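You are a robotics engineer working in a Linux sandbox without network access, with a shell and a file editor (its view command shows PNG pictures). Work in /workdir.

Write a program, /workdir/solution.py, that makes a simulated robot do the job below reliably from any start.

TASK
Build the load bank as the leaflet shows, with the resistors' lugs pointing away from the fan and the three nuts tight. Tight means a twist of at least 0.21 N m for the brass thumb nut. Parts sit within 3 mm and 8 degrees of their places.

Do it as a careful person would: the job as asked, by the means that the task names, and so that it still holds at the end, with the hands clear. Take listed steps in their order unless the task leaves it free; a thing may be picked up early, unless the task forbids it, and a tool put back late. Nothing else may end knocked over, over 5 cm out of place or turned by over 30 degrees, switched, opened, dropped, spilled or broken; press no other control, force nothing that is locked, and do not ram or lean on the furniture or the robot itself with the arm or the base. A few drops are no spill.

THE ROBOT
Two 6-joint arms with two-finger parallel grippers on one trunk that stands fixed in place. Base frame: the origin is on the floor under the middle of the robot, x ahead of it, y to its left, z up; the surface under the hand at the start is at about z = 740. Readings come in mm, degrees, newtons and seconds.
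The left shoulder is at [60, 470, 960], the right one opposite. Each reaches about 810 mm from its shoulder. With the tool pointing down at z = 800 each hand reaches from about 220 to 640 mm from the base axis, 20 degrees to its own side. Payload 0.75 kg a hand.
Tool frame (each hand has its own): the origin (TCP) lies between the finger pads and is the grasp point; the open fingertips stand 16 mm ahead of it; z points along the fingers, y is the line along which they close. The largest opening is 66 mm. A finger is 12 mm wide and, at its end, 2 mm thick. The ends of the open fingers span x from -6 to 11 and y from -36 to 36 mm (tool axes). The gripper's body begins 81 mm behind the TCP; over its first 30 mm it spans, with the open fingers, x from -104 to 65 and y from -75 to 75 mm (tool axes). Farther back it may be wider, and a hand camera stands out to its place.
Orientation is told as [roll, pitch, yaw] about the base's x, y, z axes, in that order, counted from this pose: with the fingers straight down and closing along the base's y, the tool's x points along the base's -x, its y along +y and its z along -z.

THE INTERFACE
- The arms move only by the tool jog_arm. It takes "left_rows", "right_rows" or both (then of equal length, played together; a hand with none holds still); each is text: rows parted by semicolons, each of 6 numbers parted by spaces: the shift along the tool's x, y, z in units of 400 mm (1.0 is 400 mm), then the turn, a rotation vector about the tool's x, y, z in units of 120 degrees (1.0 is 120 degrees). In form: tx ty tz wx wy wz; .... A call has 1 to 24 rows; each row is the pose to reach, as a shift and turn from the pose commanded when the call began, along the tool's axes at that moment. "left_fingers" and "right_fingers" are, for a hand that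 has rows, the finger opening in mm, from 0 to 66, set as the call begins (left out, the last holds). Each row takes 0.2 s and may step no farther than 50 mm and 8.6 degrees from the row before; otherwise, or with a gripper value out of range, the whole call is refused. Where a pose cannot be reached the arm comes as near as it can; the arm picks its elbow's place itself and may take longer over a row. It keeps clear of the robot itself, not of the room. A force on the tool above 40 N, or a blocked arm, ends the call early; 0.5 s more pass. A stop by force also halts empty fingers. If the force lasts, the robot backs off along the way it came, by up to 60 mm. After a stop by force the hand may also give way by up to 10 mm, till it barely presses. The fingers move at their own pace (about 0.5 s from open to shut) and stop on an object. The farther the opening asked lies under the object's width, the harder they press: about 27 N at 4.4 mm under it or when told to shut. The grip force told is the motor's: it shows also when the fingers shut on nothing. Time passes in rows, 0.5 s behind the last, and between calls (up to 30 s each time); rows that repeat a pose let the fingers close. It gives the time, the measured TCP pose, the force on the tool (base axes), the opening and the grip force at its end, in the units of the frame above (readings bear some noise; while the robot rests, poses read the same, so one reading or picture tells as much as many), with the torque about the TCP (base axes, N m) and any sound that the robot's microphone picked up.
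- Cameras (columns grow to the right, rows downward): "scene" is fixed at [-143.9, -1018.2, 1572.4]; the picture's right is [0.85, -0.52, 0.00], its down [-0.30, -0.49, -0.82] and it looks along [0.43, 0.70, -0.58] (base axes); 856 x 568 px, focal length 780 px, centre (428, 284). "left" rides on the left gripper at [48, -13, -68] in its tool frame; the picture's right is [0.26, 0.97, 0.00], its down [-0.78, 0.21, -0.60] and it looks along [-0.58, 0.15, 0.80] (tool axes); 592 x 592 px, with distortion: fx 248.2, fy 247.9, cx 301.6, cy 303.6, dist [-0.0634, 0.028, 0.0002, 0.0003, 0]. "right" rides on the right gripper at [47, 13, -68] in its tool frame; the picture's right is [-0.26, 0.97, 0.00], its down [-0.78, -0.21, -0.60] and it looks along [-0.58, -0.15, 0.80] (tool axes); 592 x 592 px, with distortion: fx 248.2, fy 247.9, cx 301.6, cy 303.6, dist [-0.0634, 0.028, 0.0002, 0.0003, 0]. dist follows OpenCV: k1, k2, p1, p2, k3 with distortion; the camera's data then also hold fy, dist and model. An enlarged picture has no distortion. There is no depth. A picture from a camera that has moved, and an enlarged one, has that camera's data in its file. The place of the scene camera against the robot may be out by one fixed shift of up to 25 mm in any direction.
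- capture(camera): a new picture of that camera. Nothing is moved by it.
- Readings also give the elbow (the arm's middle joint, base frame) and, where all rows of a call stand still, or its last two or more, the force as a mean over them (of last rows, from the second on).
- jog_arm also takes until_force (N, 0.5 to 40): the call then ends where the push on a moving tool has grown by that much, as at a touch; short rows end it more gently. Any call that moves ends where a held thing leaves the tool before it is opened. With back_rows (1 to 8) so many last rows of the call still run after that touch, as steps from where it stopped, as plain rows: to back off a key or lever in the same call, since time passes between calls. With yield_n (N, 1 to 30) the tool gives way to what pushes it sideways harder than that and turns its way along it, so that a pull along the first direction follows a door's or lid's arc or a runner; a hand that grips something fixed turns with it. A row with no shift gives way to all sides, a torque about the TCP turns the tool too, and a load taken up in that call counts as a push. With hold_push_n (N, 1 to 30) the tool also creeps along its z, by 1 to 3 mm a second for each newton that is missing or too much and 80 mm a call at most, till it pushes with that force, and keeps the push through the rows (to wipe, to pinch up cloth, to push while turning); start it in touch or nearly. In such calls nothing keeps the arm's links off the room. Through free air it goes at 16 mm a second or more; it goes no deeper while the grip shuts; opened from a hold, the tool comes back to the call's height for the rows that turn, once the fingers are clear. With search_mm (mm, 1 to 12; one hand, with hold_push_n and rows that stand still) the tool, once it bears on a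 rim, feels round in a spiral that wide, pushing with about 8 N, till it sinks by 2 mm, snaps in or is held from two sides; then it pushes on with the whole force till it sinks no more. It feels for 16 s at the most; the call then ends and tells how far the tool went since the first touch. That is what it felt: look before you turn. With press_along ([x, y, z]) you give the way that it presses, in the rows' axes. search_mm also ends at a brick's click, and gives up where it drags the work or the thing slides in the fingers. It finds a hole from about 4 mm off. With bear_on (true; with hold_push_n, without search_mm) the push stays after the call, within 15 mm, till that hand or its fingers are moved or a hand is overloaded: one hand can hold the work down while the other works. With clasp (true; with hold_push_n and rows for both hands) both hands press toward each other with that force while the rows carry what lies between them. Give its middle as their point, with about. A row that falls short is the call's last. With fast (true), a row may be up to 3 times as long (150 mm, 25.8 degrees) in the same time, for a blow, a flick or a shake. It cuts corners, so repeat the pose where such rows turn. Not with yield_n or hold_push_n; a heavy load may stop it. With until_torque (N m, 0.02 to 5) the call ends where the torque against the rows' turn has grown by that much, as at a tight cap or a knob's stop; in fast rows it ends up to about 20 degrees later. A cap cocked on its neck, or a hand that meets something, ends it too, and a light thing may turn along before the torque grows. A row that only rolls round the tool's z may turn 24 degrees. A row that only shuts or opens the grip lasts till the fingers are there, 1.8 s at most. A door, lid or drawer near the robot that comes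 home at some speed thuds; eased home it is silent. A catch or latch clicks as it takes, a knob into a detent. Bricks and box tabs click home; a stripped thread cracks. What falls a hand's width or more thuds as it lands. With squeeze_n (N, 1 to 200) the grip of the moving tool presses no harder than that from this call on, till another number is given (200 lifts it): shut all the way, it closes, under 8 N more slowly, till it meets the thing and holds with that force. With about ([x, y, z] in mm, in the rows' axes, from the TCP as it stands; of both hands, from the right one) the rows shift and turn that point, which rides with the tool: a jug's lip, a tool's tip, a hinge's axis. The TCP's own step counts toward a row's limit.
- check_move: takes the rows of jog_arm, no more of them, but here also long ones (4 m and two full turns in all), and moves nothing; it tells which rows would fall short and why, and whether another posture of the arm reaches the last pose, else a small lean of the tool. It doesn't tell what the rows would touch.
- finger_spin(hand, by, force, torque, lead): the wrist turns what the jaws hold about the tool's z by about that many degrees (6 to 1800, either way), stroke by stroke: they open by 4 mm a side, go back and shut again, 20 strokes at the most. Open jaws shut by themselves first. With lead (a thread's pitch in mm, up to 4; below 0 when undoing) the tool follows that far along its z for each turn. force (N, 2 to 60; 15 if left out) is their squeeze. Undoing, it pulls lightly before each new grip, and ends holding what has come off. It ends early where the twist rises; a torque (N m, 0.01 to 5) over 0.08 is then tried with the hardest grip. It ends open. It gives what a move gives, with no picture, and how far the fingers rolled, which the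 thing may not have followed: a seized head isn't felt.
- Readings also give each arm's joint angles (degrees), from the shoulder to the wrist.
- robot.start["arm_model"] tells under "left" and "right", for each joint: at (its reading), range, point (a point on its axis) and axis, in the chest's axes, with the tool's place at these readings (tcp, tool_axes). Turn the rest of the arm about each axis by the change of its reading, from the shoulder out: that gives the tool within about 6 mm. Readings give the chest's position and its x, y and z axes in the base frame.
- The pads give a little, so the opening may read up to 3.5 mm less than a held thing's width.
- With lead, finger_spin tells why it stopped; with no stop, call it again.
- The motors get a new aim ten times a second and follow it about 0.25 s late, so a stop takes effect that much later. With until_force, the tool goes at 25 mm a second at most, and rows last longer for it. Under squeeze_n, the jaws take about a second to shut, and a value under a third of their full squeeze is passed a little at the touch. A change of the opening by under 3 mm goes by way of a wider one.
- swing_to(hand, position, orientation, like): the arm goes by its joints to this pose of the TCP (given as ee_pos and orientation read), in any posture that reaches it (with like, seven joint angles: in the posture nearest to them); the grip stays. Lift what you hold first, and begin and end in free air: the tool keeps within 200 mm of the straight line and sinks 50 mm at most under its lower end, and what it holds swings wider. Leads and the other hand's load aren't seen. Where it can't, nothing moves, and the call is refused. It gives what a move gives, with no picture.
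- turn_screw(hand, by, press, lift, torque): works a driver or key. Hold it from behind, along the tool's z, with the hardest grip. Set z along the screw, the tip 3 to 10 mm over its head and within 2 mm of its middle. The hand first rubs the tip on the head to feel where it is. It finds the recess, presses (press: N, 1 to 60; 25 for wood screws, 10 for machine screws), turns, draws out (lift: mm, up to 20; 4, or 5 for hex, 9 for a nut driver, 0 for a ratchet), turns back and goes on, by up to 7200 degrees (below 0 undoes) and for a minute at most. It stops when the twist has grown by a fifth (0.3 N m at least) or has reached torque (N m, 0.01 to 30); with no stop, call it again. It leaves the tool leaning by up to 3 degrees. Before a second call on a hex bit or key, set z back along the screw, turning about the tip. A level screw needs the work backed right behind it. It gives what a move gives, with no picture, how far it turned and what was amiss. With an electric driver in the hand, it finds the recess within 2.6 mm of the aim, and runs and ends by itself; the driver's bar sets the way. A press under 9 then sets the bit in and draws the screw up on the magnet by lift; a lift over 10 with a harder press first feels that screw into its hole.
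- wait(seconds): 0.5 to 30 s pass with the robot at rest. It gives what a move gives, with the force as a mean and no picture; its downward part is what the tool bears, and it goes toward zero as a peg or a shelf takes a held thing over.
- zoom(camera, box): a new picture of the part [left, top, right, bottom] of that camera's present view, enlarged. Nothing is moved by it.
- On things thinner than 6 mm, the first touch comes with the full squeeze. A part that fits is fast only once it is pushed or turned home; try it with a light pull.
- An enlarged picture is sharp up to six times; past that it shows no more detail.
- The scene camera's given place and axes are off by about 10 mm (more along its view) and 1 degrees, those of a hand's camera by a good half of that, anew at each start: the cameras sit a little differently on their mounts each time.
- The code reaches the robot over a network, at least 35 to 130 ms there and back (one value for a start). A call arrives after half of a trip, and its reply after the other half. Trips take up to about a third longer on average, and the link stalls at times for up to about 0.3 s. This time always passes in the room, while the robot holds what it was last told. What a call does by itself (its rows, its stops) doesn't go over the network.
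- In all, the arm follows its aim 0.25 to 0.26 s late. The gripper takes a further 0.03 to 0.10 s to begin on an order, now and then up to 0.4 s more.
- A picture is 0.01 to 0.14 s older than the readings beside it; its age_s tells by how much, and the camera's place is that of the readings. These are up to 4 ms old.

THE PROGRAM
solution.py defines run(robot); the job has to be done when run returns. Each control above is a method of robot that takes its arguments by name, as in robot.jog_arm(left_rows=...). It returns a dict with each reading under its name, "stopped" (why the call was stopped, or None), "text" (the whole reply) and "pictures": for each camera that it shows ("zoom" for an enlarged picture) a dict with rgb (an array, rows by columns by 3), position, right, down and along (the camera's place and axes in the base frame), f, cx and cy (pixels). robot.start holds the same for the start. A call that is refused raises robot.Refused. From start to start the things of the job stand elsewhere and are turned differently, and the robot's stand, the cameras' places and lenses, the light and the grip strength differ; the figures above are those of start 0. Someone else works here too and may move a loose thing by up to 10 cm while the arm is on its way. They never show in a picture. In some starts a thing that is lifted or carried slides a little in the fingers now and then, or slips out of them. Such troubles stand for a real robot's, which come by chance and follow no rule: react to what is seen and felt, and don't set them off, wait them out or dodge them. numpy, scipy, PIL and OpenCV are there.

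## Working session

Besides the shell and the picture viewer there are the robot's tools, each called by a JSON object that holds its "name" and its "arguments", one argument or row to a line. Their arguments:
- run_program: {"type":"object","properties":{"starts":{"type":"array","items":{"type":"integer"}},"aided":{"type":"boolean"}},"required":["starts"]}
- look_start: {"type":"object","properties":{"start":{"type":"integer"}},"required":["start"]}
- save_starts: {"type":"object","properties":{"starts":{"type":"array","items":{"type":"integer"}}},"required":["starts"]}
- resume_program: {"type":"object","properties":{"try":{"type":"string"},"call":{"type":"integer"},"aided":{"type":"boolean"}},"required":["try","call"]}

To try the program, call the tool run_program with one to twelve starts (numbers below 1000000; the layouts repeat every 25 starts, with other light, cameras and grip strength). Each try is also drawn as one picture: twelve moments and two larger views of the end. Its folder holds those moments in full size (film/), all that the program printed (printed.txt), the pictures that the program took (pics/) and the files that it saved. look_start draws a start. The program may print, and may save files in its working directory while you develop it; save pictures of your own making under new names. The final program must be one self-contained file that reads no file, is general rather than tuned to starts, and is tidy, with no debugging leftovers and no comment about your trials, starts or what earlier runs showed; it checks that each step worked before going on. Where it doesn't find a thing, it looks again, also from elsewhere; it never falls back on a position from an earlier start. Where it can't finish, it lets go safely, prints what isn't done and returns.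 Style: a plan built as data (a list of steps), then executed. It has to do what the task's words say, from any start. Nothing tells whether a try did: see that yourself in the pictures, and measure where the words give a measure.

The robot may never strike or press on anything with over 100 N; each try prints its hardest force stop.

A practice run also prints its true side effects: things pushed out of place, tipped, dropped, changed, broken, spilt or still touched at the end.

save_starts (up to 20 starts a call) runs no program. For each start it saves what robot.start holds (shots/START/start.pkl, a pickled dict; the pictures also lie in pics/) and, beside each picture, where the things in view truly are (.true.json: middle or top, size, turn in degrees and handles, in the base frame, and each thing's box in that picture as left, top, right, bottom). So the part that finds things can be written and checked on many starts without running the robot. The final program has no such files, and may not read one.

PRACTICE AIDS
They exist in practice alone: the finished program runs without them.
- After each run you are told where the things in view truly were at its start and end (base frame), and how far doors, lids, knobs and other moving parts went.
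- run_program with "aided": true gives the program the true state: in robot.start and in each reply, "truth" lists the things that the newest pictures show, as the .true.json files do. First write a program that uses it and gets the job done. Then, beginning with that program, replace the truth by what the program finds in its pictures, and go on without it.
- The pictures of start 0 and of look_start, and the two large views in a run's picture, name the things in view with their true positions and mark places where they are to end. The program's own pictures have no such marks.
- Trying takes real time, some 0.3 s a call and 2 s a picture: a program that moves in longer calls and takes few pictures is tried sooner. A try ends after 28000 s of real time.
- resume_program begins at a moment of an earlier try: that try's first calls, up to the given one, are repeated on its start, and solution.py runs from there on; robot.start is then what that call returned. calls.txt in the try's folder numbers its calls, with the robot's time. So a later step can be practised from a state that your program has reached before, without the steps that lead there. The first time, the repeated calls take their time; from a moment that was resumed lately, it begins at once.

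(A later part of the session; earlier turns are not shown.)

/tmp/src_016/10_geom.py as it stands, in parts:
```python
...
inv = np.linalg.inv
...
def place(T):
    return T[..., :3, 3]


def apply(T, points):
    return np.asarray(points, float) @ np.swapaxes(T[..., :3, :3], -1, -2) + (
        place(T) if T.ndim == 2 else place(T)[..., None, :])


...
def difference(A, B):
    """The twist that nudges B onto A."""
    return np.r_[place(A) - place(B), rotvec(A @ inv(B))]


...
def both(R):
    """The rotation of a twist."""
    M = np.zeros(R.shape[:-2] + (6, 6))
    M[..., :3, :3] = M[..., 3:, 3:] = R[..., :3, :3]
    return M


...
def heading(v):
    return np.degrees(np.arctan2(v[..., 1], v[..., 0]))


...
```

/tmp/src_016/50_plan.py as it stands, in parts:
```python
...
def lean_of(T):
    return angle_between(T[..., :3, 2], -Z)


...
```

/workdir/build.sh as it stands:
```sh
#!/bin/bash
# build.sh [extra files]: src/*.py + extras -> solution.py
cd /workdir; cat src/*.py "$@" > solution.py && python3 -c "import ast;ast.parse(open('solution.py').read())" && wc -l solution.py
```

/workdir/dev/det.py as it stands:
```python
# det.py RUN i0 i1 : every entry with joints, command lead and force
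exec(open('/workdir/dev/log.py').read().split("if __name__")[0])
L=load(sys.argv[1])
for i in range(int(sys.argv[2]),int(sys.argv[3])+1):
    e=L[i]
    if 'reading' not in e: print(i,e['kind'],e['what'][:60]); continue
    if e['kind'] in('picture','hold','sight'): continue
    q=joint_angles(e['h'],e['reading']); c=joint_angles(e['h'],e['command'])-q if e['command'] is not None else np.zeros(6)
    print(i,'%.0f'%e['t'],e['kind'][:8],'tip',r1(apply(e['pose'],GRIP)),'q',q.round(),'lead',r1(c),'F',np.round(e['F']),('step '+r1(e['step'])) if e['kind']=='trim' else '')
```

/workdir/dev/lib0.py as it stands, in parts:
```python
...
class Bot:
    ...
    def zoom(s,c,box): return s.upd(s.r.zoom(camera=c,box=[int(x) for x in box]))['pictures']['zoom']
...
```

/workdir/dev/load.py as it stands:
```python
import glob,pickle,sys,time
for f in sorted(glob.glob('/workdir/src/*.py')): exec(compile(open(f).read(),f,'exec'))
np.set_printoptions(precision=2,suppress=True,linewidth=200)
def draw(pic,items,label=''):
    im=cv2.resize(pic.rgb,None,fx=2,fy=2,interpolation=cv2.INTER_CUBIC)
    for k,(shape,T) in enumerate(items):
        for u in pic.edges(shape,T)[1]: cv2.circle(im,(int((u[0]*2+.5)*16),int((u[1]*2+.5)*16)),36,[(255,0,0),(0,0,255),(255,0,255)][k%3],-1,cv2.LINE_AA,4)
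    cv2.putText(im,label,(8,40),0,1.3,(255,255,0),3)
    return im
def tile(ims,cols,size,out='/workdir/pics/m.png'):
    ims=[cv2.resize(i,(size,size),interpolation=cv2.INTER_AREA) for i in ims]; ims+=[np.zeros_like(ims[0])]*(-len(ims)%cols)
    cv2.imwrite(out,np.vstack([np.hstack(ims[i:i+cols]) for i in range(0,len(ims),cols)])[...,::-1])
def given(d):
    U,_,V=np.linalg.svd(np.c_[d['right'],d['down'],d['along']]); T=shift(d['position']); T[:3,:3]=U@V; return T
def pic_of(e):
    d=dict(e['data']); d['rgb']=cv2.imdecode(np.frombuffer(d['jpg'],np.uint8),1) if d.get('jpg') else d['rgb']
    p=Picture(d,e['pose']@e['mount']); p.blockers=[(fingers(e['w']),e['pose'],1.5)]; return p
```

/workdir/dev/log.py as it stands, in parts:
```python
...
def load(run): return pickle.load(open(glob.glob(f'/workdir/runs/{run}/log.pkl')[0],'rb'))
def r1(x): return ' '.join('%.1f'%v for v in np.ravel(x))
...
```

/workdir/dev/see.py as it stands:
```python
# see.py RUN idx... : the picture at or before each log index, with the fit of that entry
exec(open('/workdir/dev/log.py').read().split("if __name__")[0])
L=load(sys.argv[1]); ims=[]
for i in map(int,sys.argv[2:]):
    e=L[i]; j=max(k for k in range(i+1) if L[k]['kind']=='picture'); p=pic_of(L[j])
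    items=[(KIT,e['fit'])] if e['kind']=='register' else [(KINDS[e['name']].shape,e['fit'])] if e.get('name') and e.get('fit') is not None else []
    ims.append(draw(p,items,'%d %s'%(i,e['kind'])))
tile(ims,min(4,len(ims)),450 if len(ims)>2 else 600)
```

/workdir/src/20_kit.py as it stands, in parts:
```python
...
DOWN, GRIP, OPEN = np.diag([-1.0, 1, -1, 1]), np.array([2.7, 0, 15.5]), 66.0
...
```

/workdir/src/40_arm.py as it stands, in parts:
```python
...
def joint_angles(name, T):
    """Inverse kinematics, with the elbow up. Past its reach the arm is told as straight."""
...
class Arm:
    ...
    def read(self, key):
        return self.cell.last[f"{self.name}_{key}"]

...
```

```bash
cd /workdir && cat src/20_kit.py
```

```text
# ======================================================================================
# The kit. Its frame has the origin on the board under the middle of the base; x points
# from the rods to the fan, z up. A part's frame stands at the middle of its underside.
# ======================================================================================

PLATE, ROD_TOP, ROD_X, ROD_Y, POCKET_X, POCKET_TOP = 10.0, 140.0, -25.0, (65, 0, -65), 41.1, 23.9
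BOARD_X, BOARD_Y, TABLE = (-200, 150), (-390, 390), -8.0
FLANGE, BUSH_HEIGHT, TUBE_HEIGHT, BAR_HEIGHT, NUT_HEIGHT, HUB = 10.0, 17.0, 90.0, 6.0, 15.0, 5.0
LUG_Z, SCREW_X = (9.8, 80.2), 24.6

BUSH = Shape(
    [drum(15, 0, FLANGE, sides=24),
     Hull(np.r_[ring_points(9, FLANGE, 16), ring_points(9, 14, 16), ring_points(7.5, BUSH_HEIGHT, 16)])],
    [rim(15, 0, 48), rim(15, FLANGE, 48), rim(9, FLANGE, 16), rim(7.5, BUSH_HEIGHT, 20),
     rim(4.8, 0, 14), rim(3.5, 1.3, 12), rim(4.8, BUSH_HEIGHT, 10), rim(3.5, BUSH_HEIGHT - 1.3, 8)],
    [(0, 0, 15, 1, FLANGE - 1, 4), (0, 0, 9, FLANGE + 1, 14, 2)])
NUT = Shape(
    [drum(14, HUB, NUT_HEIGHT, sides=24), drum(8, 0, HUB)],
    [rim(14, HUB, 61), rim(14, NUT_HEIGHT, 61), rim(3.35, NUT_HEIGHT, 24), rim(8, 0, 20), rim(3.35, 0, 16)],
    [(0, 0, 14.2, HUB + 1, NUT_HEIGHT - 1, 5)])
TUBE = Shape(
    [drum(16, 0, TUBE_HEIGHT, sides=24)],
    [rim(16, z, 44, -1) for z in (0, TUBE_HEIGHT)] + [rim(9.35, z, 30, 1) for z in (1, TUBE_HEIGHT - 1)]
    + [rim(16.1, z, 24) for z in (2.8, TUBE_HEIGHT - 2.8)]
    + [rim(16.6, z + side * 4.05, 24) for z in LUG_Z for side in (-1, 1)],
    [(0, 0, 16.2, 15, 75, 14)], spacing=8)
LUGS = Shape(TUBE.hulls + [box(16, 29, -1, 1, z - 3.9, z + 3.9) for z in LUG_Z],
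             [box_edges(17.5, 28.8, -1, 1, z - 3.9, z + 3.9, 2.5) for z in LUG_Z], spacing=900)
RESISTOR = Shape(LUGS.hulls, [TUBE.sharp, LUGS.sharp], TUBE.tubes, spacing=8)
FAN = Shape([box(-12.5, 12.5, -30, 30, 0, 60)], [box_edges(-12.5, 12.5, -30, 30, 0, 60, 3)])
BAR = Shape(
    [box(-17, 17, -88, 88, 0, BAR_HEIGHT)],
    [box_edges(-17, 17, -88, 88, 0, BAR_HEIGHT, 5)] + [rim(4, BAR_HEIGHT, 20, y=y) for y in ROD_Y])

POCKET = [box(23.6, 58.6, s * 30.6, s * 35.1, PLATE, POCKET_TOP) for s in (-1, 1)] + [
    box(x, x + 4.4, -35.1, 35.1, PLATE, POCKET_TOP) for x in (23.6, 54.2)]
BASE = Shape(
    [box(-65, 65, -105, 105, 0, PLATE)] + POCKET
    + [Hull(np.r_[ring_points(3, PLATE, 8, ROD_X, y), ring_points(3, ROD_TOP - 1.5, 8, ROD_X, y),
                  ring_points(2, ROD_TOP, 8, ROD_X, y)]) for y in ROD_Y],
    [outline(-64.6, 64.6, -104.5, 104.5, PLATE, 6), outline(28, 54.2, -30.6, 30.6, PLATE, 8)]
    + [outline(23.6, 58.6, -35.1, 35.1, z, 6) for z in (PLATE, POCKET_TOP)]
    + [rim(2, ROD_TOP, 10, x=ROD_X, y=y) for y in ROD_Y],
    [(ROD_X, y, r, z0, z1, n) for y in ROD_Y for r, z0, z1, n in ((3, 14, 118, 14), (2.9, 121, 138, 8))])
RODS_ALONE = Shape(BASE.hulls[1:], spacing=900)
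BOARD = Shape([box(*BOARD_X, *BOARD_Y, TABLE, 0)], [outline(*BOARD_X, *BOARD_Y, 0, 14)], spacing=900)
KIT = Shape(BASE.hulls + BOARD.hulls, [BASE.sharp, BOARD.sharp], BASE.tubes, spacing=900)
PEGS = Shape([drum(9, 0, 13, -25, y, sides=8) for y in (200, 280, -200)]
             + [drum(3.5, 0, 13, -125, y, sides=6) for y in (180, 240, 300)]
             + [drum(16, 0, 9, -125, y, sides=12) for y in (-180, -240, -300)]
             + [box(49, 101, y - 4, y + 4, 0, 12) for y in (217, 283)])
ROOM = Shape([box(-235, 900, -900, 900, -60, TABLE), BOARD.hulls[0],
              Hull([(x, y, z) for x, z in ((183, TABLE), (265, 300), (900, TABLE), (900, 300))
                    for y in (-420, 420)])], spacing=2000)

# The hand, in its tool frame. GRIP is the middle between the fingertips.
# Its camera sees best along CLEAR_VIEW, past the fingertips.
DOWN, GRIP, OPEN = np.diag([-1.0, 1, -1, 1]), np.array([2.7, 0, 15.5]), 66.0
CLEAR_VIEW = unit((-0.3, 0, 1))


def finger_edges(width):
    """The straight edges that outline the fingers in their hand's camera (tool frame)."""
    edges = []
    for s in (-1, 1):
        y = s * width / 2
        edges += [line((7.64, y + s * 1.99, 16.25), (13.97, y + s * 15.63, -15), 20),
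                  line((7.64, y, 16.25), (-2.23, y, 16.25), 10),
                  line((-2.23, y, 16.25), (-13.38, y + s * 3.09, -15), 20)]
    return edges


def finger_hulls(width):
    section = [(16.25, -2.3, 7.7, 0, 2), (-15, -13.4, 14, 3.1, 15.7), (-36, -21, 25, 5, 25),
               (-52, -27, 25, 6.6, 28), (-80, -25, 16, 9, 28)]
    return [Hull([(x, s * (width / 2 + y), z) for z, x0, x1, y0, y1 in part
                  for x in (x0, x1) for y in (y0, y1)])
            for s in (-1, 1) for part in (section[:2], section[1:])]


def fingers(width):
    return Shape(finger_hulls(width), finger_edges(width), spacing=900)


@functools.lru_cache(maxsize=None)
def hand_shape(width, camera_y):
    """Fingers, rail, wrist, the camera on its stalk and the bracket opposite (tool frame)."""
    return Shape(finger_hulls(width) + [
        box(-30, 21, -78, 78, -108, -76), box(-35, 35, -35, 35, -225, -106),
        box(40, 69, camera_y - 15, camera_y + 15, -92, -59),
        box(19, 45, camera_y - 8, camera_y + 8, -100, -76),
        box(-108, -52, -27, 27, -149, -91), box(-55, -28, -16, 16, -137, -104)], spacing=900)


FOREARM_SHAPE = Shape([box(-300, 25, -36, 36, -36, 36)], spacing=900)


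class Kind:
    """A sort of part: how many the kit has, its shape, the share of its edges that shows when it
    is plainly seen, the ways in which it can be held and those in which it rests. A hold is
    (point, headings of the hand, width there, cost)."""

    def __init__(self, name, count, shape, plain, holds, rests):
        self.name, self.count, self.shape, self.plain, self.rests = name, count, shape, plain, rests
        leans = np.arange(-180, 180, 7.5)
        table = [(shift(point) @ turn(Z, yaw) @ turn(Y, leans) @ DOWN @ shift(-GRIP), width, cost)
                 for point, yaws, width, cost in holds for yaw in yaws]
        self.grasps = np.concatenate([row[0] for row in table])
        self.widths, self.costs = (np.repeat([row[k] for row in table], len(leans)) for k in (1, 2))

    def usable(self):
        """The grasps in which the hand touches the part with its fingertips alone."""
        usable = np.ones(len(self.grasps), bool)
        for width in set(self.widths):
            chosen = self.widths == width
            points = apply(inv(self.grasps[chosen]), self.shape.points)
            depth = [hull.distance(points).min(1) for hull in hand_shape(round(width + 7), 0).hulls]
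            usable[chosen] = np.min(depth, 0) > 2.3
        return usable


AROUND = range(0, 360, 15)
UPRIGHT = np.eye(4)


def lying(shape, radius):
    return shift(0, 0, radius) @ turn(X, 90) @ shift(0, 0, -shape.middle[2])


def inverted(shape):
    return shift(0, 0, 2 * shape.middle[2]) @ turn(X, 180)


KINDS = {kind.name: kind for kind in [
    Kind("fan", 1, FAN, 0.58, [((0, y, z), (90, 270), 25, abs(y) / 40 + abs(z - 42) / 40)
                               for y in (0, -17, 17) for z in (42, 18)]
         + [((0, 0, z), (0, 180), 60, 3) for z in (42, 18)],
         [UPRIGHT, shift(0, 0, 12.5) @ turn(Y, 90) @ shift(0, 0, -30)]),
    Kind("tie bar", 1, BAR, 0.75, [((0, y, z), (90, 270), 34, abs(y) / 25 + z / 10)
                                   for y in (0, -16, 16, -48, 48, -58, 58) for z in (2.5, 4.7)], [UPRIGHT]),
    Kind("bush", 6, BUSH, 0.74, [((0, 0, 5), AROUND, 30, 0)], [UPRIGHT, inverted(BUSH), lying(BUSH, 15)]),
    Kind("nut", 3, NUT, 0.58, [((0, 0, 8.5), AROUND, 28, 0)], [UPRIGHT, inverted(NUT), lying(NUT, 14)]),
    Kind("resistor", 3, RESISTOR, 0.58,
         [((0, 0, z), [yaw for yaw in AROUND if abs(wrap(2 * yaw)) <= 90], 32, 0) for z in (18, 72)],
         [UPRIGHT, lying(RESISTOR, 16.5)])]}


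class Thing:
    """A part and where it was last seen; once it is built in, `step` tells by which step. Of a
    resistor, `lugs` tells whether they have been seen and `tints` what colour it showed."""

    def __init__(self, kind, pose):
        self.kind, self.pose, self.step = kind, pose, None
        self.lugs, self.tints = False, [(0.0, 0.05)]

    @property
    def shape(self):
        return self.kind.shape

    @property
    def middle(self):
        return apply(self.pose, self.shape.middle)

    @property
    def corners(self):
        return apply(self.pose, self.shape.corners)

    @property
    def redness(self):
        """Below nought for a green tube, about nought for a black and above for a brown one."""
        red, squareness = np.array(self.tints).T
        return np.sum(red * squareness ** 3) / np.sum(squareness ** 4)

    @property
    def rise(self):
        """How far it has to be lifted to come free: off the ground, or off a rod as well."""
        rods = np.array([(ROD_X, y, z) for y in ROD_Y for z in np.arange(PLATE, ROD_TOP, 3)])
        threaded = self.shape.hulls[0].distance(apply(inv(self.pose), rods)).min() < -1
        return max(45.0, threaded * (ROD_TOP + 14 - self.corners[:, 2].min()))
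```

```bash
cd /workdir; echo ==1; python3 dev/log.py 019_start1 "" 236 300 | cut -c1-150; echo ==2; python3 dev/log.py 019_start2 "" 256 460 | grep -v register | cut -c1-150 | head -70
```

```text
==1
## lower bush on the middle rod
280 237 l register q0.90 n209 0.2 -0.1 0.2 -0.0 -0.0 0.1
282 237 l sight q0.89 0.1 0.4 -0.8 0.0 -0.1 -0.0
283 237 l inspect quality=0.89 count=82.92 miss=[ 0.39 -0.77  0.06]
## lower bush on the right rod
288 240 l register q1.00 n85 0.3 0.5 0.1 -0.0 -0.0 -0.1
290 240 l spot [  6.  182.5]
294 243 l register q0.99 n205 -0.2 0.5 -0.2 -0.0 0.1 0.0
296 243 l spot [  6.  197.5]
302 250 r register q0.89 n268 -0.1 0.0 0.0 -0.0 -0.1 -0.1
306 253 r register q0.86 n230 0.7 -0.5 0.6 -0.0 0.0 -0.1
310 255 r register q0.85 n91 -0.9 -0.1 -0.2 0.1 -0.0 -0.0
316 262 l register q0.93 n149 -0.0 0.7 -0.1 -0.0 -0.0 0.1
318 262 l spot [ 53.5 312.5]
324 269 r register q0.92 n145 -0.5 -0.3 -0.3 -0.0 -0.1 0.0
328 271 r register q0.87 n288 0.7 0.1 0.4 0.0 0.1 0.0
332 273 r register q0.90 n287 -0.4 0.2 -0.1 -0.1 0.1 0.0
338 280 l register q0.97 n141 0.3 -0.2 -0.3 -0.0 0.0 -0.1
342 283 l register q1.00 n37 0.3 -0.1 0.4 -0.1 -0.1 0.1
348 288 r register q1.00 n31 -0.4 0.4 0.4 0.1 0.0 -0.0
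352 291 r register q0.98 n114 -0.8 0.1 0.4 -0.1 -0.1 -0.2
356 293 r register q0.88 n257 0.4 -0.7 0.0 -0.1 -0.0 0.0
360 296 r register q0.91 n285 -0.1 0.0 -0.0 0.0 -0.0 0.0
==2
## lower bush on the right rod
326 257 l sight q0.86 0.4 -0.6 -1.1 -0.0 -0.1 0.0
327 257 l inspect quality=0.86 count=61.1 miss=[ 0.75 -1.11  0.11]
## green resistor on the left rod
329 257 l leg resistor c5.0 [136.  69.   0.][45. 45.][-150.   80.    0.]
335 264 l spot [73.5 12.5]
337 264 l spot [ 68.5 -15. ]
343 268 l sight q0.74 1.6 -0.1 0.9 -0.1 -0.3 -0.0
348 277 l at grasp -0.1 0.0 0.7 0.4 -0.3 0.4 F[ 3. -2. -3.]
349 279 l shut w0.0 f24.5
351 282 l leg resistor c5.2 [138.  69.   1.][45. 45.][-150.   80.    0.]
357 287 l spot [138.5 -85. ]
359 287 l spot [138.5 -42.5]
361 287 l spot [138.5   0. ]
363 287 l spot [143.5 107.5]
365 287 l spot [166.  -62.5]
367 287 l spot [168.5 -22.5] nut [143. -21.   7.] tilt 57
369 287 l spot [141.  182.5]
371 287 l spot [141. 145.]
373 287 l spot [141.  212.5]
375 287 l spot [168.5 132.5]
377 287 l spot [168.5  92.5]
383 310 l sight q0.23 -3.5 6.2 0.8 -2.0 -2.6 -0.1
389 312 l sight q0.29 -2.8 -5.9 -4.6 0.3 5.4 -0.2
391 312 l spot [161.   77.5]
393 312 l spot [ 143.5 -162.5]
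395 312 l spot [153.5 145. ]
397 312 l spot [ 143.5 -122.5]
399 312 l spot [143.5 -70. ]
401 312 l spot [148.5  35. ]
403 312 l spot [143.5 -32.5]
405 312 l spot [153.5 112.5]
407 312 l spot [146.    2.5]
409 312 l spot [146.  172.5]
415 331 l sight q0.13 -9.0 12.7 -1.3 0.5 0.0 0.0
417 331 l spot [ 146. -140.] nut [ 150. -133.   19.] tilt 117
419 331 l spot [156.   77.5]
421 331 l spot [138.5 -97.5]
423 331 l spot [138.5 -55. ]
425 331 l spot [138.5 -12.5]
427 331 l spot [138.5  30. ]
429 331 l spot [-141.5   30. ] nut [-137.   26.    0.] tilt 0
431 331 l spot [166. -35.]
433 331 l spot [168.5   7.5]
435 331 l spot [166.  -72.5]
437 331 l spot [ 166.  -112.5]
439 331 l spot [138.5 112.5]
445 355 l sight q0.18 -3.1 1.5 2.5 0.9 -0.9 -3.5
447 355 l spot [166.  80.]
449 355 l spot [73.5 17.5]
455 364 l spot [106.    7.5]
457 364 l spot [103.5 102.5]
459 364 l spot [101.  55.]
461 364 l spot [101.  -47.5]
463 364 l spot [136.  157.5]
465 364 l spot [156. 205.]
467 364 l spot [ 73.5 135. ]
469 364 l spot [138.5 -12.5] nut [128. -13.   7.] tilt 50
471 364 l spot [143.5 120. ]
473 364 l spot [141.   22.5]
475 364 l spot [108.5 137.5]
483 391 r sight q0.58 -4.4 -1.5 -0.0 -0.7 2.3 1.5
491 398 l spot [161.  55.]
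493 398 l spot [91. 20.]
495 398 l spot [163.5  30. ]
497 398 l spot [118.5  10. ]
505 414 r sight q0.60 2.7 8.7 -2.0 0.1 1.0 -0.2
511 416 r sight q0.46 6.7 -7.1 5.1 -0.0 -4.9 0.1
513 416 r spot [166.   67.5]
515 416 r spot [113.5  42.5]
```

View /workdir/runs/019_start1/film.png

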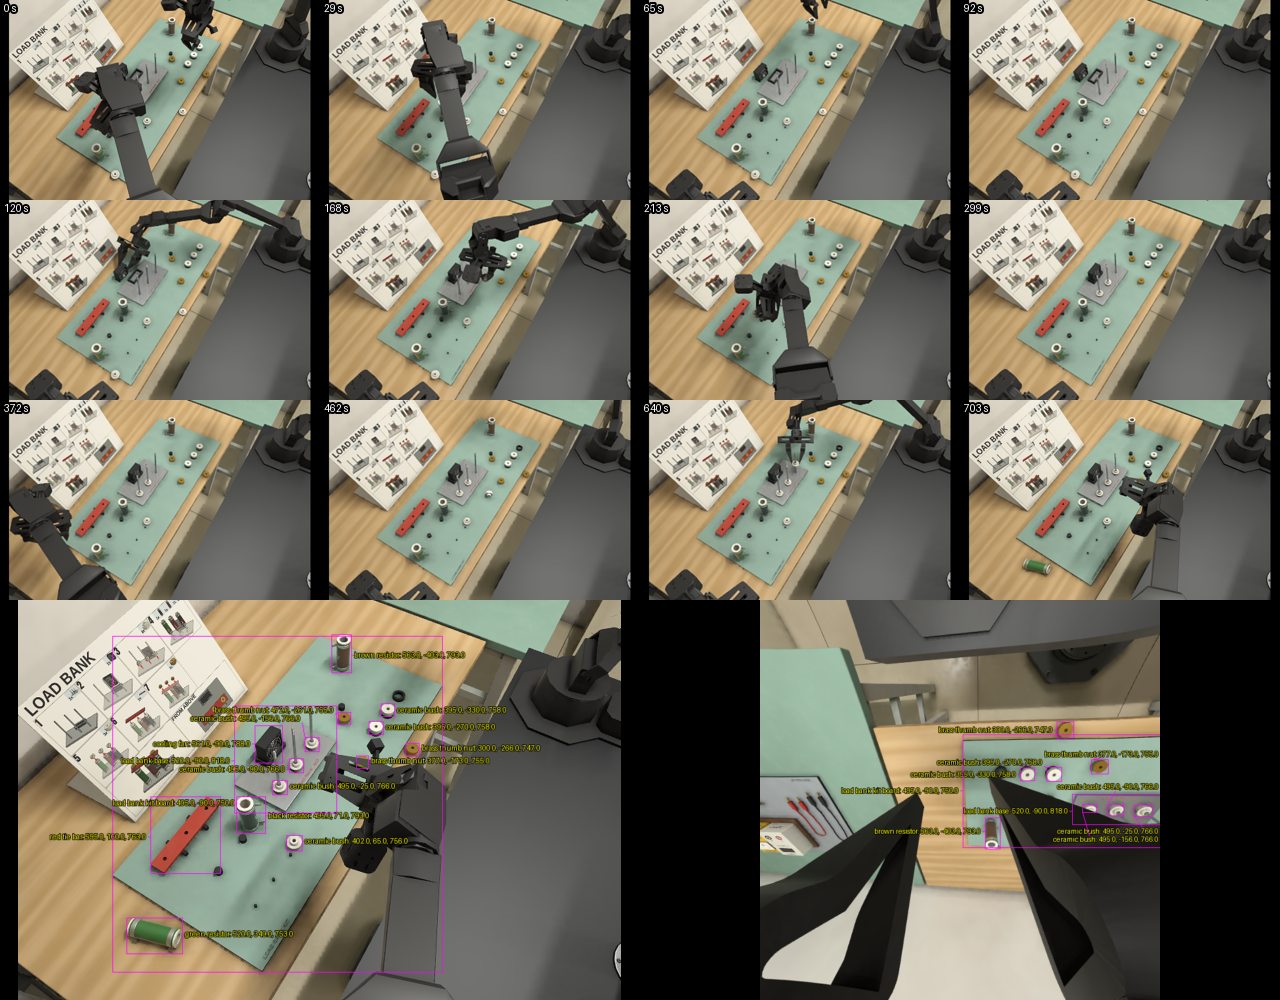

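```bash
cd /workdir && python3 dev/log.py 019_start1 "leg,sight,at grasp,shut,hold,event" 640 720 | cut -c1-130 | head -20; python3 - <<'E'
exec(open('/workdir/dev/log.py').read().split("if __name__")[0])
for r in (1,2,4):
    L=load(f'019_start{r}')
    for i,e in enumerate(L):
        if e['kind']=='shut' and e['w']<20: print(r,i,e['t'],e['tag'],e['w'])
E
python3 dev/det.py 019_start2 343 350; python3 dev/see.py 019_start2 333 343 355
```

```text
## lower bush on the right rod
793 644 r hold q0.97 -0.0 0.0 -0.0 0.0 -0.1 -0.0
799 649 r sight q0.92 -0.3 -0.5 -0.9 -0.0 0.2 0.0
## green resistor on the left rod
802 649 l leg resistor c1.3 [-47. 359.   0.][30. 30.] seat
814 660 l sight q0.66 -1.1 -0.8 2.0 0.3 -0.3 0.9
820 671 l at grasp -0.7 -0.7 0.3 -0.8 1.3 -0.1 F[-2.  0. -2.]
821 672 l shut w0.1 f23.2
823 676 l leg resistor c1.5 [-48. 358.   2.][38. 38.] seat
829 679 l sight q0.03 -5.1 1.9 2.7 0.1 -0.0 0.0
831 679 l sight q0.34 10.7 5.1 -4.2 2.1 5.7 0.7
1 821 672.0 green resistor on the left rod 0.1
2 349 278.7 green resistor on the left rod 0.0
4 353 276.2 green resistor on the left rod 0.1
344 270 follow tip 138.0 70.3 100.3 q [ -26.   58.   47.  -37.   41. -126.] lead 0.1 -0.4 0.0 -0.9 -0.4 0.6 F [-0.  0.  4.] 
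345 272 follow tip 138.2 69.7 76.4 q [ -26.   60.   47.  -40.   39. -123.] lead -0.1 -0.3 -0.2 -0.0 -0.2 -0.3 F [ 4. -1.  5.] 
346 276 trim tip 136.3 67.8 71.9 q [ -27.   60.   48.  -38.   38. -126.] lead 0.1 -1.9 -1.1 0.6 0.4 -0.3 F [-11.   4.  -3.] step -0.5 0.0 0.0 2.6 -0.3 -2.6
347 277 trim tip 137.2 69.3 73.6 q [ -26.   60.   48.  -39.   38. -124.] lead 0.1 -2.0 -0.3 -0.4 0.1 0.3 F [ 3. -2. -3.] step 0.4 0.0 0.0 -1.3 0.4 1.6
348 277 at grasp tip 137.2 69.3 73.6 q [ -26.   60.   48.  -39.   38. -124.] lead 0.1 -2.0 -0.3 -0.4 0.1 0.3 F [ 3. -2. -3.] 
349 279 shut tip 137.1 69.1 74.2 q [ -26.   60.   48.  -39.   38. -123.] lead 0.1 -2.0 -0.4 0.1 0.0 -0.4 F [10. -5. -3.] 
350 282 follow tip 137.5 69.7 101.6 q [ -26.   57.   47.  -37.   41. -126.] lead 0.2 -3.1 -1.1 -0.1 0.4 -0.1 F [ 0. -1. -9.] 
```

View /workdir/pics/m.png

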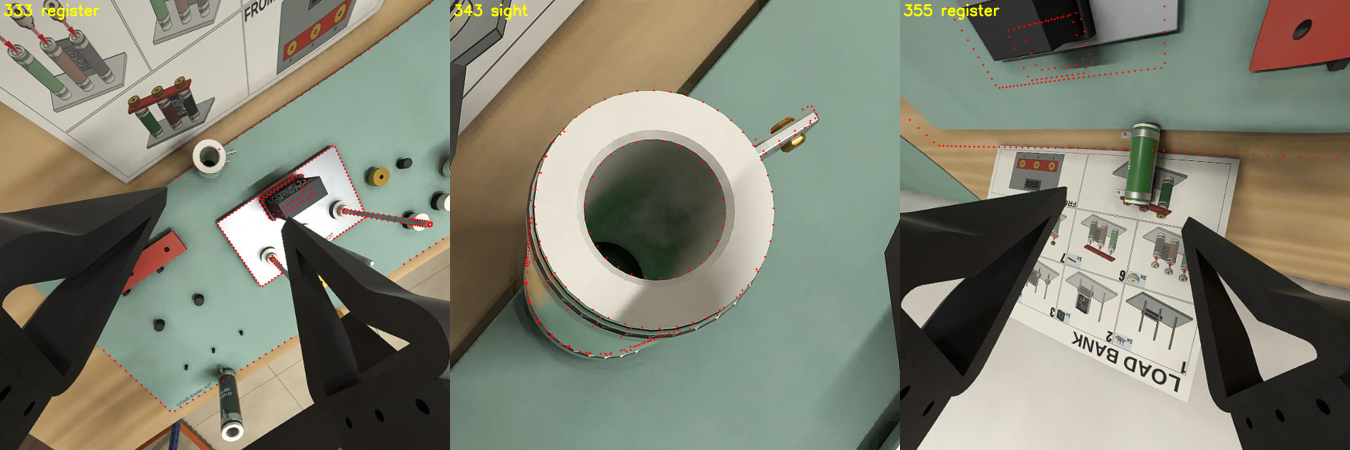

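```bash
cd /workdir && cat > dev/c1.py <<'E'
exec(open('/workdir/dev/log.py').read().split("if __name__")[0])
want=sys.argv[1]
for f in sorted(glob.glob('runs/01[69]_start*/log.pkl')):
    L=pickle.load(open(f,'rb')); leg=None
    for i,e in enumerate(L):
        if e['kind']=='leg': leg=e
        if e['kind']=='sight': s=e
        if e['kind']=='at grasp' and leg['name']==want:
            G=inv(s['fit'])@e['goal']; A=inv(e['pose'])@s['fit']
            sh=L[i+1]; hold=next((x for x in L[i+1:i+8] if x['kind']=='hold'),None)
            c=apply(inv(e['pose'])@e['goal'],GRIP)-GRIP
            out='%s %d %s lean %.0f yaw %.0f z %.0f open %.0f err(tool) %s w %.1f f %.0f'%(f[5:-8],i,e['h'][0],lean_of(e['goal']),heading(G[:3,1])-90,apply(G,GRIP)[2],e['w'],r1(c),sh['w'],sh.get('force',0))
            if hold:
                P=apply(G,GRIP); d=both(hold['pose']).T@difference(hold['fit'],hold['guess']); p=apply(inv(hold['pose'])@hold['fit'],P)-GRIP
                out+=' | q%.2f pinch %s rot %s'%(hold['quality'],r1(p),r1(d[3:]))
            print(out)
E
python3 dev/c1.py resistor
```

```text
016_start1 408 l lean 30 yaw -210 z 72 open 48 err(tool) -0.6 -0.2 0.5 w 31.2 f 30 | q0.70 pinch -0.4 0.1 1.0 rot -0.2 0.2 -0.1
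016_start1 490 r lean 7 yaw -135 z 72 open 48 err(tool) -0.6 0.4 -0.2 w 30.3 f 30 | q0.64 pinch -0.9 -0.1 -0.5 rot -0.0 0.1 -0.4
016_start1 545 r lean 30 yaw -165 z 72 open 48 err(tool) -0.5 -0.1 -0.4 w 30.7 f 30 | q0.75 pinch -0.2 -0.0 -0.3 rot 0.4 0.2 0.1
016_start12 463 l lean 22 yaw -15 z 72 open 48 err(tool) 0.0 -0.2 0.8 w 30.3 f 33 | q0.72 pinch -0.6 0.3 0.9 rot -1.0 -2.4 1.7
016_start12 544 r lean 15 yaw -135 z 72 open 48 err(tool) -0.4 0.2 0.2 w 30.7 f 33 | q0.58 pinch -0.8 -0.0 -0.6 rot -0.1 -0.1 0.2
016_start12 613 r lean 0 yaw 0 z 72 open 48 err(tool) 0.5 -0.3 0.7 w 31.1 f 33 | q0.57 pinch 0.4 0.1 1.8 rot 0.6 -0.1 0.6
016_start12 672 r lean 23 yaw -30 z 72 open 48 err(tool) 0.1 -0.9 0.2 w 31.5 f 33 | q0.69 pinch -1.1 0.0 1.9 rot 0.3 0.2 -0.9
016_start3 340 l lean 15 yaw -225 z 72 open 48 err(tool) -0.1 -0.9 0.7 w 30.3 f 33 | q0.66 pinch -0.1 -0.1 0.3 rot 1.4 -0.2 1.3
016_start3 399 r lean 8 yaw -135 z 72 open 48 err(tool) -1.3 0.1 0.1 w 31.1 f 34 | q0.53 pinch -0.6 -0.1 0.9 rot -0.0 0.0 0.1
016_start3 494 l lean 38 yaw -45 z 72 open 48 err(tool) -3.2 -0.5 -1.1 w 30.4 f 33 | q0.72 pinch -3.9 -0.2 -0.3 rot 0.7 -0.1 -1.7
016_start3 528 r lean 0 yaw -225 z 72 open 48 err(tool) -0.5 -0.3 -0.2 w 30.4 f 33 | q0.69 pinch -0.5 0.0 1.3 rot 0.2 0.2 0.8
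016_start5 400 l lean 30 yaw -225 z 18 open 47 err(tool) -0.4 0.5 -0.3 w 30.8 f 22 | q0.74 pinch -0.4 0.1 0.0 rot -0.8 -0.3 -1.7
016_start5 462 r lean 0 yaw -45 z 72 open 48 err(tool) 0.1 -0.6 0.1 w 30.9 f 23 | q0.54 pinch -0.4 0.1 1.1 rot 0.8 -0.1 0.8
016_start5 547 l lean 30 yaw 45 z 72 open 48 err(tool) 2.0 -0.7 1.0 w 31.0 f 22 | q0.68 pinch 2.1 -0.1 1.0 rot -0.9 0.0 -2.2
016_start5 598 r lean 0 yaw -150 z 72 open 48 err(tool) 0.3 0.3 1.1 w 31.5 f 22 | q0.60 pinch -0.2 -0.1 2.1 rot -0.3 -0.0 -0.5
019_start0 362 r lean 38 yaw -210 z 72 open 48 err(tool) -0.1 0.6 0.3 w 31.2 f 27 | q0.71 pinch -0.3 0.1 1.3 rot -0.1 0.0 0.0
019_start0 424 r lean 0 yaw -15 z 72 open 48 err(tool) -0.0 -0.3 0.3 w 30.7 f 27 | q0.61 pinch 1.1 0.2 -1.3 rot 0.1 0.3 -0.3
019_start0 482 l lean 22 yaw -30 z 72 open 48 err(tool) -0.7 0.1 0.8 w 31.4 f 27 | q0.76 pinch -1.3 -0.0 2.7 rot -0.2 -0.0 -0.9
019_start0 513 r lean 0 yaw -135 z 72 open 47 err(tool) 0.9 -0.6 0.6 w 30.6 f 27 | q0.60 pinch 0.6 0.0 0.9 rot 0.7 -0.3 -0.8
019_start1 820 l lean 30 yaw -210 z 18 open 48 err(tool) -0.9 0.8 0.7 w 0.1 f 23
019_start10 351 l lean 22 yaw -225 z 72 open 48 err(tool) -0.4 -0.9 0.7 w 30.5 f 28 | q0.66 pinch -0.9 0.0 0.7 rot 0.5 -0.1 -0.2
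019_start10 411 r lean 38 yaw 15 z 72 open 48 err(tool) -0.4 1.0 0.0 w 30.5 f 29 | q0.70 pinch -1.9 -0.1 1.0 rot -0.6 -0.0 0.2
019_start10 478 l lean 0 yaw -15 z 18 open 48 err(tool) 0.4 0.4 0.3 w 30.6 f 29 | q0.65 pinch 0.2 -0.0 3.6 rot 0.3 0.0 -0.0
019_start10 514 r lean 22 yaw -135 z 72 open 48 err(tool) 0.3 -0.3 1.1 w 30.7 f 29 | q0.71 pinch 0.5 -0.1 1.5 rot 0.4 -0.1 -0.2
019_start11 360 r lean 22 yaw 15 z 72 open 48 err(tool) 0.4 -0.4 0.1 w 30.8 f 25 | q0.67 pinch 0.2 -0.2 -0.1 rot 0.7 -2.8 -0.2
019_start11 440 r lean 23 yaw -195 z 72 open 48 err(tool) -0.2 -0.3 0.5 w 30.3 f 25 | q0.61 pinch -1.1 0.0 1.8 rot 0.7 -0.2 0.5
019_start12 1036 l lean 0 yaw -45 z 18 open 48 err(tool) 0.1 0.0 -0.2 w 30.4 f 33 | q0.55 pinch -0.2 -0.0 3.5 rot -0.1 -0.1 -0.0
019_start12 1068 r lean 23 yaw 15 z 72 open 48 err(tool) -0.2 -0.2 0.1 w 30.8 f 33 | q0.77 pinch -0.8 -0.3 0.8 rot 1.4 -2.7 -0.7
019_start12 1130 r lean 8 yaw -135 z 72 open 48 err(tool) -0.5 0.5 0.8 w 30.7 f 33 | q0.63 pinch -1.3 -0.1 2.1 rot -0.2 0.1 -0.4
019_start12 1189 r lean 30 yaw -30 z 18 open 48 err(tool) 0.2 0.5 0.0 w 31.0 f 33 | q0.81 pinch -0.8 -0.0 1.0 rot -0.0 0.1 0.0
019_start2 348 l lean 45 yaw -135 z 72 open 48 err(tool) -0.4 0.1 0.5 w 0.0 f 24
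019_start4 352 l lean 23 yaw 30 z 72 open 48 err(tool) 0.5 0.3 1.0 w 0.1 f 26
019_start6 369 r lean 30 yaw 15 z 72 open 48 err(tool) -0.7 0.3 0.7 w 30.1 f 31 | q0.69 pinch -2.5 0.2 0.3 rot -0.1 -0.7 0.1
019_start6 398 r lean 22 yaw 15 z 72 open 48 err(tool) -0.4 0.2 0.7 w 30.6 f 31 | q0.71 pinch -0.1 -0.1 0.4 rot 0.4 0.1 -0.0
019_start6 466 r lean 8 yaw -135 z 72 open 48 err(tool) -0.2 -0.1 -0.7 w 30.5 f 31 | q0.64 pinch -0.6 0.1 0.7 rot -0.3 0.1 -2.0
019_start6 539 l lean 7 yaw 0 z 18 open 48 err(tool) -0.2 -0.3 0.6 w 30.9 f 31 | q0.63 pinch -0.1 0.1 1.5 rot -0.3 -0.1 0.1
019_start6 571 r lean 0 yaw -30 z 72 open 48 err(tool) 0.4 0.9 -0.6 w 31.1 f 31 | q0.59 pinch 0.5 0.1 0.6 rot -0.2 0.0 1.1
019_start9 408 l lean 38 yaw 45 z 18 open 48 err(tool) 0.5 -1.2 0.4 w 30.4 f 33 | q0.72 pinch 1.3 0.1 1.9 rot -0.5 0.7 -0.5
019_start9 441 r lean 22 yaw 15 z 72 open 48 err(tool) 0.8 0.2 0.2 w 30.6 f 33 | q0.69 pinch -0.1 -0.2 0.1 rot 0.2 -3.9 -0.3
019_start9 531 r lean 7 yaw -135 z 72 open 48 err(tool) 0.4 0.3 0.1 w 30.2 f 32 | q0.56 pinch 0.2 -0.1 0.2 rot -0.4 -0.1 -0.3
019_start9 588 r lean 45 yaw -15 z 72 open 48 err(tool) 0.6 0.1 0.2 w 31.3 f 33 | q0.59 pinch 0.8 -0.1 0.9 rot 0.9 0.2 -0.3
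```

```bash
cd /workdir && python3 - <<'E'
exec(open('/workdir/dev/log.py').read().split("if __name__")[0])
for r,i in ((1,820),(2,348),(4,352)):
    L=load(f'019_start{r}'); print(r,[(e['kind'],e['call'],e['t']) for e in L[i-6:i+3]])
    for j in (i-7,i+8):
        k=max(k for k in range(j+1) if L[k]['kind']=='picture'); print('   ',L[k]['t'],[(t['centre'],t.get('tilt'),t['yaw']) for t in L[k]['truth'] if 'green' in t['name']] if isinstance(L[k]['truth'],list) else L[k]['truth'].keys())
E
sed -n 1,3p runs/019_start4/calls.txt | cut -c1-200; grep -n "fingers" runs/019_start4/calls.txt | cut -c1-120 | sed -n 28,40p; python3 dev/det.py 019_start4 346 354;  python3 dev/det.py 019_start1 814 822
```

```text
1 [('sight', 432, 659.7), ('follow', 433, 660.9), ('follow', 434, 664.7), ('trim', 435, 668.9), ('trim', 436, 669.8), ('trim', 437, 670.6), ('at grasp', 437, 670.6), ('shut', 438, 672.0), ('follow', 440, 676.0)]
    659.7 [([467.0, 264.0, 793.0], 0, -54.0)]
    679.3 [([520.0, 349.0, 753.0], 90, 107.0)]
2 [('picture', 201, 268.3), ('sight', 201, 268.3), ('follow', 202, 270.1), ('follow', 203, 272.1), ('trim', 204, 276.4), ('trim', 205, 277.2), ('at grasp', 205, 277.2), ('shut', 206, 278.7), ('follow', 208, 282.4)]
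    268.3 [([655.0, 73.0, 793.0], 0, -18.0)]
    287.2 [([696.0, 73.0, 786.0], 43, -23.0)]
4 [('sight', 197, 265.1), ('follow', 198, 266.9), ('follow', 199, 268.9), ('trim', 200, 273.2), ('trim', 201, 274.0), ('trim', 202, 274.8), ('at grasp', 202, 274.8), ('shut', 203, 276.2), ('follow', 205, 279.2)]
    265.1 [([526.0, 42.0, 793.0], 0, 167.0)]
    287.8 [([586.0, 39.0, 780.0], 90, 93.0)]
1 1.8 s swing_to
2 3.5 s swing_to
3 5.9 s jog_arm
347 267 follow tip 4.6 226.2 98.0 q [ -37.   50.   53.  -19.   59. -139.] lead 0.3 -0.6 0.2 -0.6 -0.6 0.5 F [-6.  3.  4.] 
348 269 follow tip 5.2 225.2 74.3 q [ -37.   51.   54.  -20.   56. -137.] lead 0.2 -0.5 0.3 -0.1 -0.4 0.2 F [ 3. -2.  4.] 
349 273 trim tip 2.9 225.2 71.4 q [ -38.   51.   54.  -18.   56. -139.] lead 0.2 -1.8 -0.7 -0.1 0.0 0.4 F [-12.   9.  -3.] step -0.4 0.0 0.0 1.7 0.0 -1.4
350 274 trim tip 4.1 226.3 73.1 q [ -37.   51.   54.  -19.   56. -138.] lead 0.2 -1.8 -0.2 -0.6 -0.5 0.4 F [-14.   9.  -3.] step 0.5 0.0 0.0 -1.2 0.0 1.3
351 275 trim tip 4.9 227.2 73.1 q [ -37.   51.   54.  -18.   56. -139.] lead -0.0 -1.7 -0.5 0.2 0.1 -0.0 F [-2.  0. -2.] step 0.0 0.0 0.0 0.2 0.0 -0.2
352 275 at grasp tip 4.9 227.2 73.1 q [ -37.   51.   54.  -18.   56. -139.] lead -0.0 -1.7 -0.5 0.2 0.1 -0.0 F [-2.  0. -2.] 
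353 276 shut tip 5.4 228.0 73.4 q [ -37.   51.   54.  -18.   56. -139.] lead -0.1 -1.8 -0.3 -0.1 -0.2 0.0 F [-13.   9.  -3.] 
354 279 follow tip 4.6 226.9 98.2 q [ -37.   50.   53.  -19.   59. -138.] lead 0.2 -3.1 -1.0 -0.3 0.3 0.1 F [-2.  0. -9.] 
815 661 follow tip -48.3 358.0 102.4 q [-35.  16. 115.  39.  30. -74.] lead -0.1 0.2 -0.1 0.5 0.2 -0.5 F [1. 1. 4.] 
816 665 follow tip -49.4 357.4 21.6 q [-35.  27. 116.  57.  22. -95.] lead -0.1 -0.0 -0.1 0.9 -0.3 -0.8 F [-2.  1.  5.] 
817 669 trim tip -45.9 350.0 24.3 q [-36.  27. 116.  59.  21. -97.] lead 0.4 0.1 0.0 -0.4 0.8 0.2 F [-0. -4.  5.] step 0.0 0.3 0.0 1.8 0.0 -1.8
818 670 trim tip -50.9 355.6 19.8 q [-35.  27. 116.  53.  21. -91.] lead 0.5 -1.3 -0.3 0.2 -0.2 -0.0 F [-3. -2. -3.] step 1.2 0.0 0.0 -5.9 0.0 6.1
819 671 trim tip -49.1 357.3 20.3 q [-35.  27. 116.  53.  21. -91.] lead 0.2 -1.2 -0.3 1.1 0.1 -0.7 F [-2.  0. -2.] step 0.4 0.0 0.0 1.0 0.0 -0.7
820 671 at grasp tip -49.1 357.3 20.3 q [-35.  27. 116.  53.  21. -91.] lead 0.2 -1.2 -0.3 1.1 0.1 -0.7 F [-2.  0. -2.] 
821 672 shut tip -47.4 358.3 21.4 q [-35.  27. 116.  54.  21. -91.] lead 0.0 -1.2 -0.3 0.1 0.2 -0.1 F [ 2. -3. -0.] 
822 676 follow tip -48.0 357.6 100.2 q [-35.  16. 114.  38.  31. -73.] lead -0.2 -2.5 -0.4 0.8 -0.0 -0.6 F [  1.   1. -10.] 
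```

```bash
cd /workdir && cat > dev/c2.py <<'E'
exec(open('/workdir/dev/log.py').read().split("if __name__")[0])
for f in sorted(glob.glob('runs/019_start*/log.pkl')):
    L=pickle.load(open(f,'rb')); n=0; out=[]
    for i,e in enumerate(L):
        if e['kind']=='trim':
            n+=1; p=L[i-1]; dt=e['t']-p['t']
            if dt>2.2 and np.abs(e['step']).max()<30 and p['kind'] in('follow','trim') and e['call']-p['call']==1:
                q=joint_angles(e['h'],e['reading'])
                out.append('  %d t%.0f %s dt %.1f prev %s q %s step %s tip %s w%.0f'%(i,e['t'],e['h'][0],dt,p['kind'],q.round(),r1(e['step']),apply(e['pose'],GRIP).round(),e['w']))
    print(f[5:-8],n,len(out)); print('\n'.join(out[:6]))
E
python3 dev/c2.py; sed -n 196,206p runs/019_start4/calls.txt
```

```text
019_start0 159 0

019_start1 17 1
  817 t669 l dt 4.2 prev follow q [-36.  27. 116.  59.  21. -97.] step 0.0 0.3 0.0 1.8 0.0 -1.8 tip [-46. 350.  24.] w47
019_start10 188 2
  813 t674 l dt 4.5 prev trim q [-29.  58.  53.  31.  55. 114.] step 2.1 13.3 -17.5 -8.6 5.5 16.2 tip [136. 237.  30.] w50
  1125 t986 l dt 4.0 prev follow q [-41.  65.  39.  35.  65. -77.] step 3.6 6.0 -3.8 17.5 0.0 5.2 tip [ 89. 124.  34.] w50
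019_start11 35 0

019_start12 900 1
  181 t144 l dt 4.3 prev follow q [-24.  28. 114. -29.  57. 144.] step 0.0 0.7 0.0 0.6 0.0 -0.4 tip [-147.  354.   24.] w46
019_start2 26 1
  346 t276 l dt 4.3 prev follow q [ -27.   60.   48.  -38.   38. -126.] step -0.5 0.0 0.0 2.6 -0.3 -2.6 tip [136.  68.  72.] w48
019_start3 153 1
  264 t232 l dt 6.0 prev follow q [-12.  41.  91. -19.  72. 146.] step 0.0 0.0 0.0 0.0 0.2 0.0 tip [-47. 363.  10.] w46
019_start4 25 1
  349 t273 l dt 4.3 prev follow q [ -38.   51.   54.  -18.   56. -139.] step -0.4 0.0 0.0 1.7 0.0 -1.4 tip [  3. 225.  71.] w48
019_start6 76 0

019_start7 36 1
  226 t185 l dt 4.3 prev follow q [-52.  26. 117.   9.  33. 118.] step 0.0 0.1 0.0 -0.3 0.0 0.6 tip [-210.  274.    2.] w46
019_start8 43 0

019_start9 948 2
  760 t660 l dt 4.3 prev follow q [-28.  41.  83.  -9.  66. 137.] step 0.0 -0.4 0.0 0.0 0.0 0.3 tip [-70. 372.  27.] w46
  1011 t834 l dt 4.1 prev follow q [-46.  43.  77.  19.  69.  42.] step -9.5 4.4 -4.7 23.9 -6.4 -29.4 tip [-76. 321.  37.] w50
196 265.2 s capture
197 265.3 s zoom
198 266.9 s jog_arm
199 268.9 s jog_arm
200 273.2 s swing_to
201 274.0 s swing_to
202 274.8 s swing_to
203 276.2 s jog_arm
204 277.6 s jog_arm
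205 279.2 s jog_arm
206 284.2 s jog_arm
```

```bash
cd /workdir && for a in "12 125 150" "3 225 245" "7 178 195" "9 652 672"; do set -- $a; echo == $1; python3 dev/log.py 019_start$1 "leg,sight,at grasp,shut,hold,event,trim" $2 $3 | cut -c1-200 | head -12; done
python3 - <<'E'
exec(open('/workdir/dev/log.py').read().split("if __name__")[0])
L=load('019_start4'); e=L[349]; T=e['command']; q=joint_angles('left',T)
open('dev/e14.py','w').write('''
import pickle
def run(robot):
    import numpy as np
    def show(tag):
        r=robot.zoom(camera='scene',box=[200,60,520,300]); cv2.imwrite(tag+'_s.png',np.asarray(r['pictures']['zoom']['rgb'])[...,::-1])
        r=robot.capture(camera='left'); cv2.imwrite(tag+'_l.png',np.asarray(r['pictures']['left']['rgb'])[...,::-1])
        print(tag,r['clock'],[(t['centre'],t.get('tilt')) for t in r['truth'] if 'green' in t['name']])
    show('a')
    r=robot.swing_to(hand='left',position=%s,orientation=%s,like=%s)
    print(r['text'][:900])
    show('b')
'''%(place(T).tolist(),Rotation.from_matrix((T@DOWN)[:3,:3]).as_euler('xyz',degrees=True).tolist(),np.insert(q,2,0).tolist()))
E
./build.sh dev/e14.py
```

```text
== 12
## lower bush on the left rod
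164 126 - event what=stopped (left hand): the force on the tool passed its limit at 48 N (the readings are from after the stop); the commanded pose is now the measured one|
165 127 - event what=stopped (left hand): the force on the tool passed its limit at 41 N (the readings are from after the stop); the commanded pose is now the measured one|
167 128 l leg bush c1.1 [-145.  354.    0.][30. 30.] seat
173 134 l sight q0.92 1.6 -1.9 0.0 0.4 -0.2 -0.0
179 138 l sight q0.91 1.4 -1.5 0.8 -0.0 0.1 0.0
181 144 l trim -142.4 356.4 38.9 F[-10.   4.   3.] w46.1
182 145 l trim -141.0 356.3 40.0 F[ 3. -1. -8.] w46.1
183 146 l trim -139.2 355.7 41.4 F[ 2. -1. -8.] w46.1
185 148 l trim -138.8 354.8 27.9 F[-1.  4. 26.] w47.2
186 149 l trim -138.7 354.8 27.9 F[-2.  6. 30.] w47.4
187 150 l trim -138.6 354.8 27.8 F[-3.  6. 30.] w47.4
== 3
## lower bush on the left rod
264 232 l trim -42.6 365.6 25.1 F[-9.  2.  3.] w45.8
265 233 l trim -42.7 365.6 19.6 F[-4.  0.  5.] w45.8
266 234 l trim -42.4 365.1 19.5 F[ 4. -2. -8.] w45.8
267 235 l trim -42.4 365.1 19.6 F[ 8. -3. -8.] w45.8
268 236 l trim -42.2 365.2 20.8 F[10. -2. -8.] w45.8
269 236 l at grasp 0.3 0.2 -0.4 -0.2 -0.2 0.5 F[10. -2. -8.]
270 237 l shut w28.9 f33.1
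273 239 l hold q0.94 8.0 -0.1 -2.8 0.1 1.5 -0.3
279 244 l hold q0.92 0.1 -0.0 -0.1 0.0 0.0 -0.1
== 7
## lower bush on the middle rod
226 185 l trim -213.6 274.7 16.9 F[-1.  2.  3.] w45.9
227 186 l trim -215.1 275.9 16.8 F[ 3. -4. -7.] w45.9
228 187 l trim -215.0 275.4 17.2 F[-1.  3. -2.] w45.9
229 187 l at grasp -0.7 0.3 -0.5 0.8 -0.8 0.2 F[-1.  3. -2.]
230 188 - event what=None|heard: thud
231 188 l shut w0.0 f20.1
233 191 l leg bush c4.0 [-209.  275.   -2.][ 5. 15.][-150.  140.    0.]
== 9
## upper bush on the right rod
758 653 l sight q0.78 2.8 -1.1 -6.8 -3.0 9.1 0.0
760 660 l trim -68.7 372.4 42.7 F[-1.  0. -8.] w45.9
761 660 l trim -66.8 373.4 42.6 F[ 7. -3. -5.] w45.9
763 663 l trim -66.6 371.9 21.7 F[ 0. -0.  0.] w45.9
764 663 l at grasp -0.3 -0.7 -0.2 -0.3 -0.1 -0.1 F[ 0. -0.  0.]
765 664 l shut w28.2 f33.4
768 666 l hold q0.58 -2.6 0.1 -0.3 0.3 -0.7 -0.2
2331 solution.py
```

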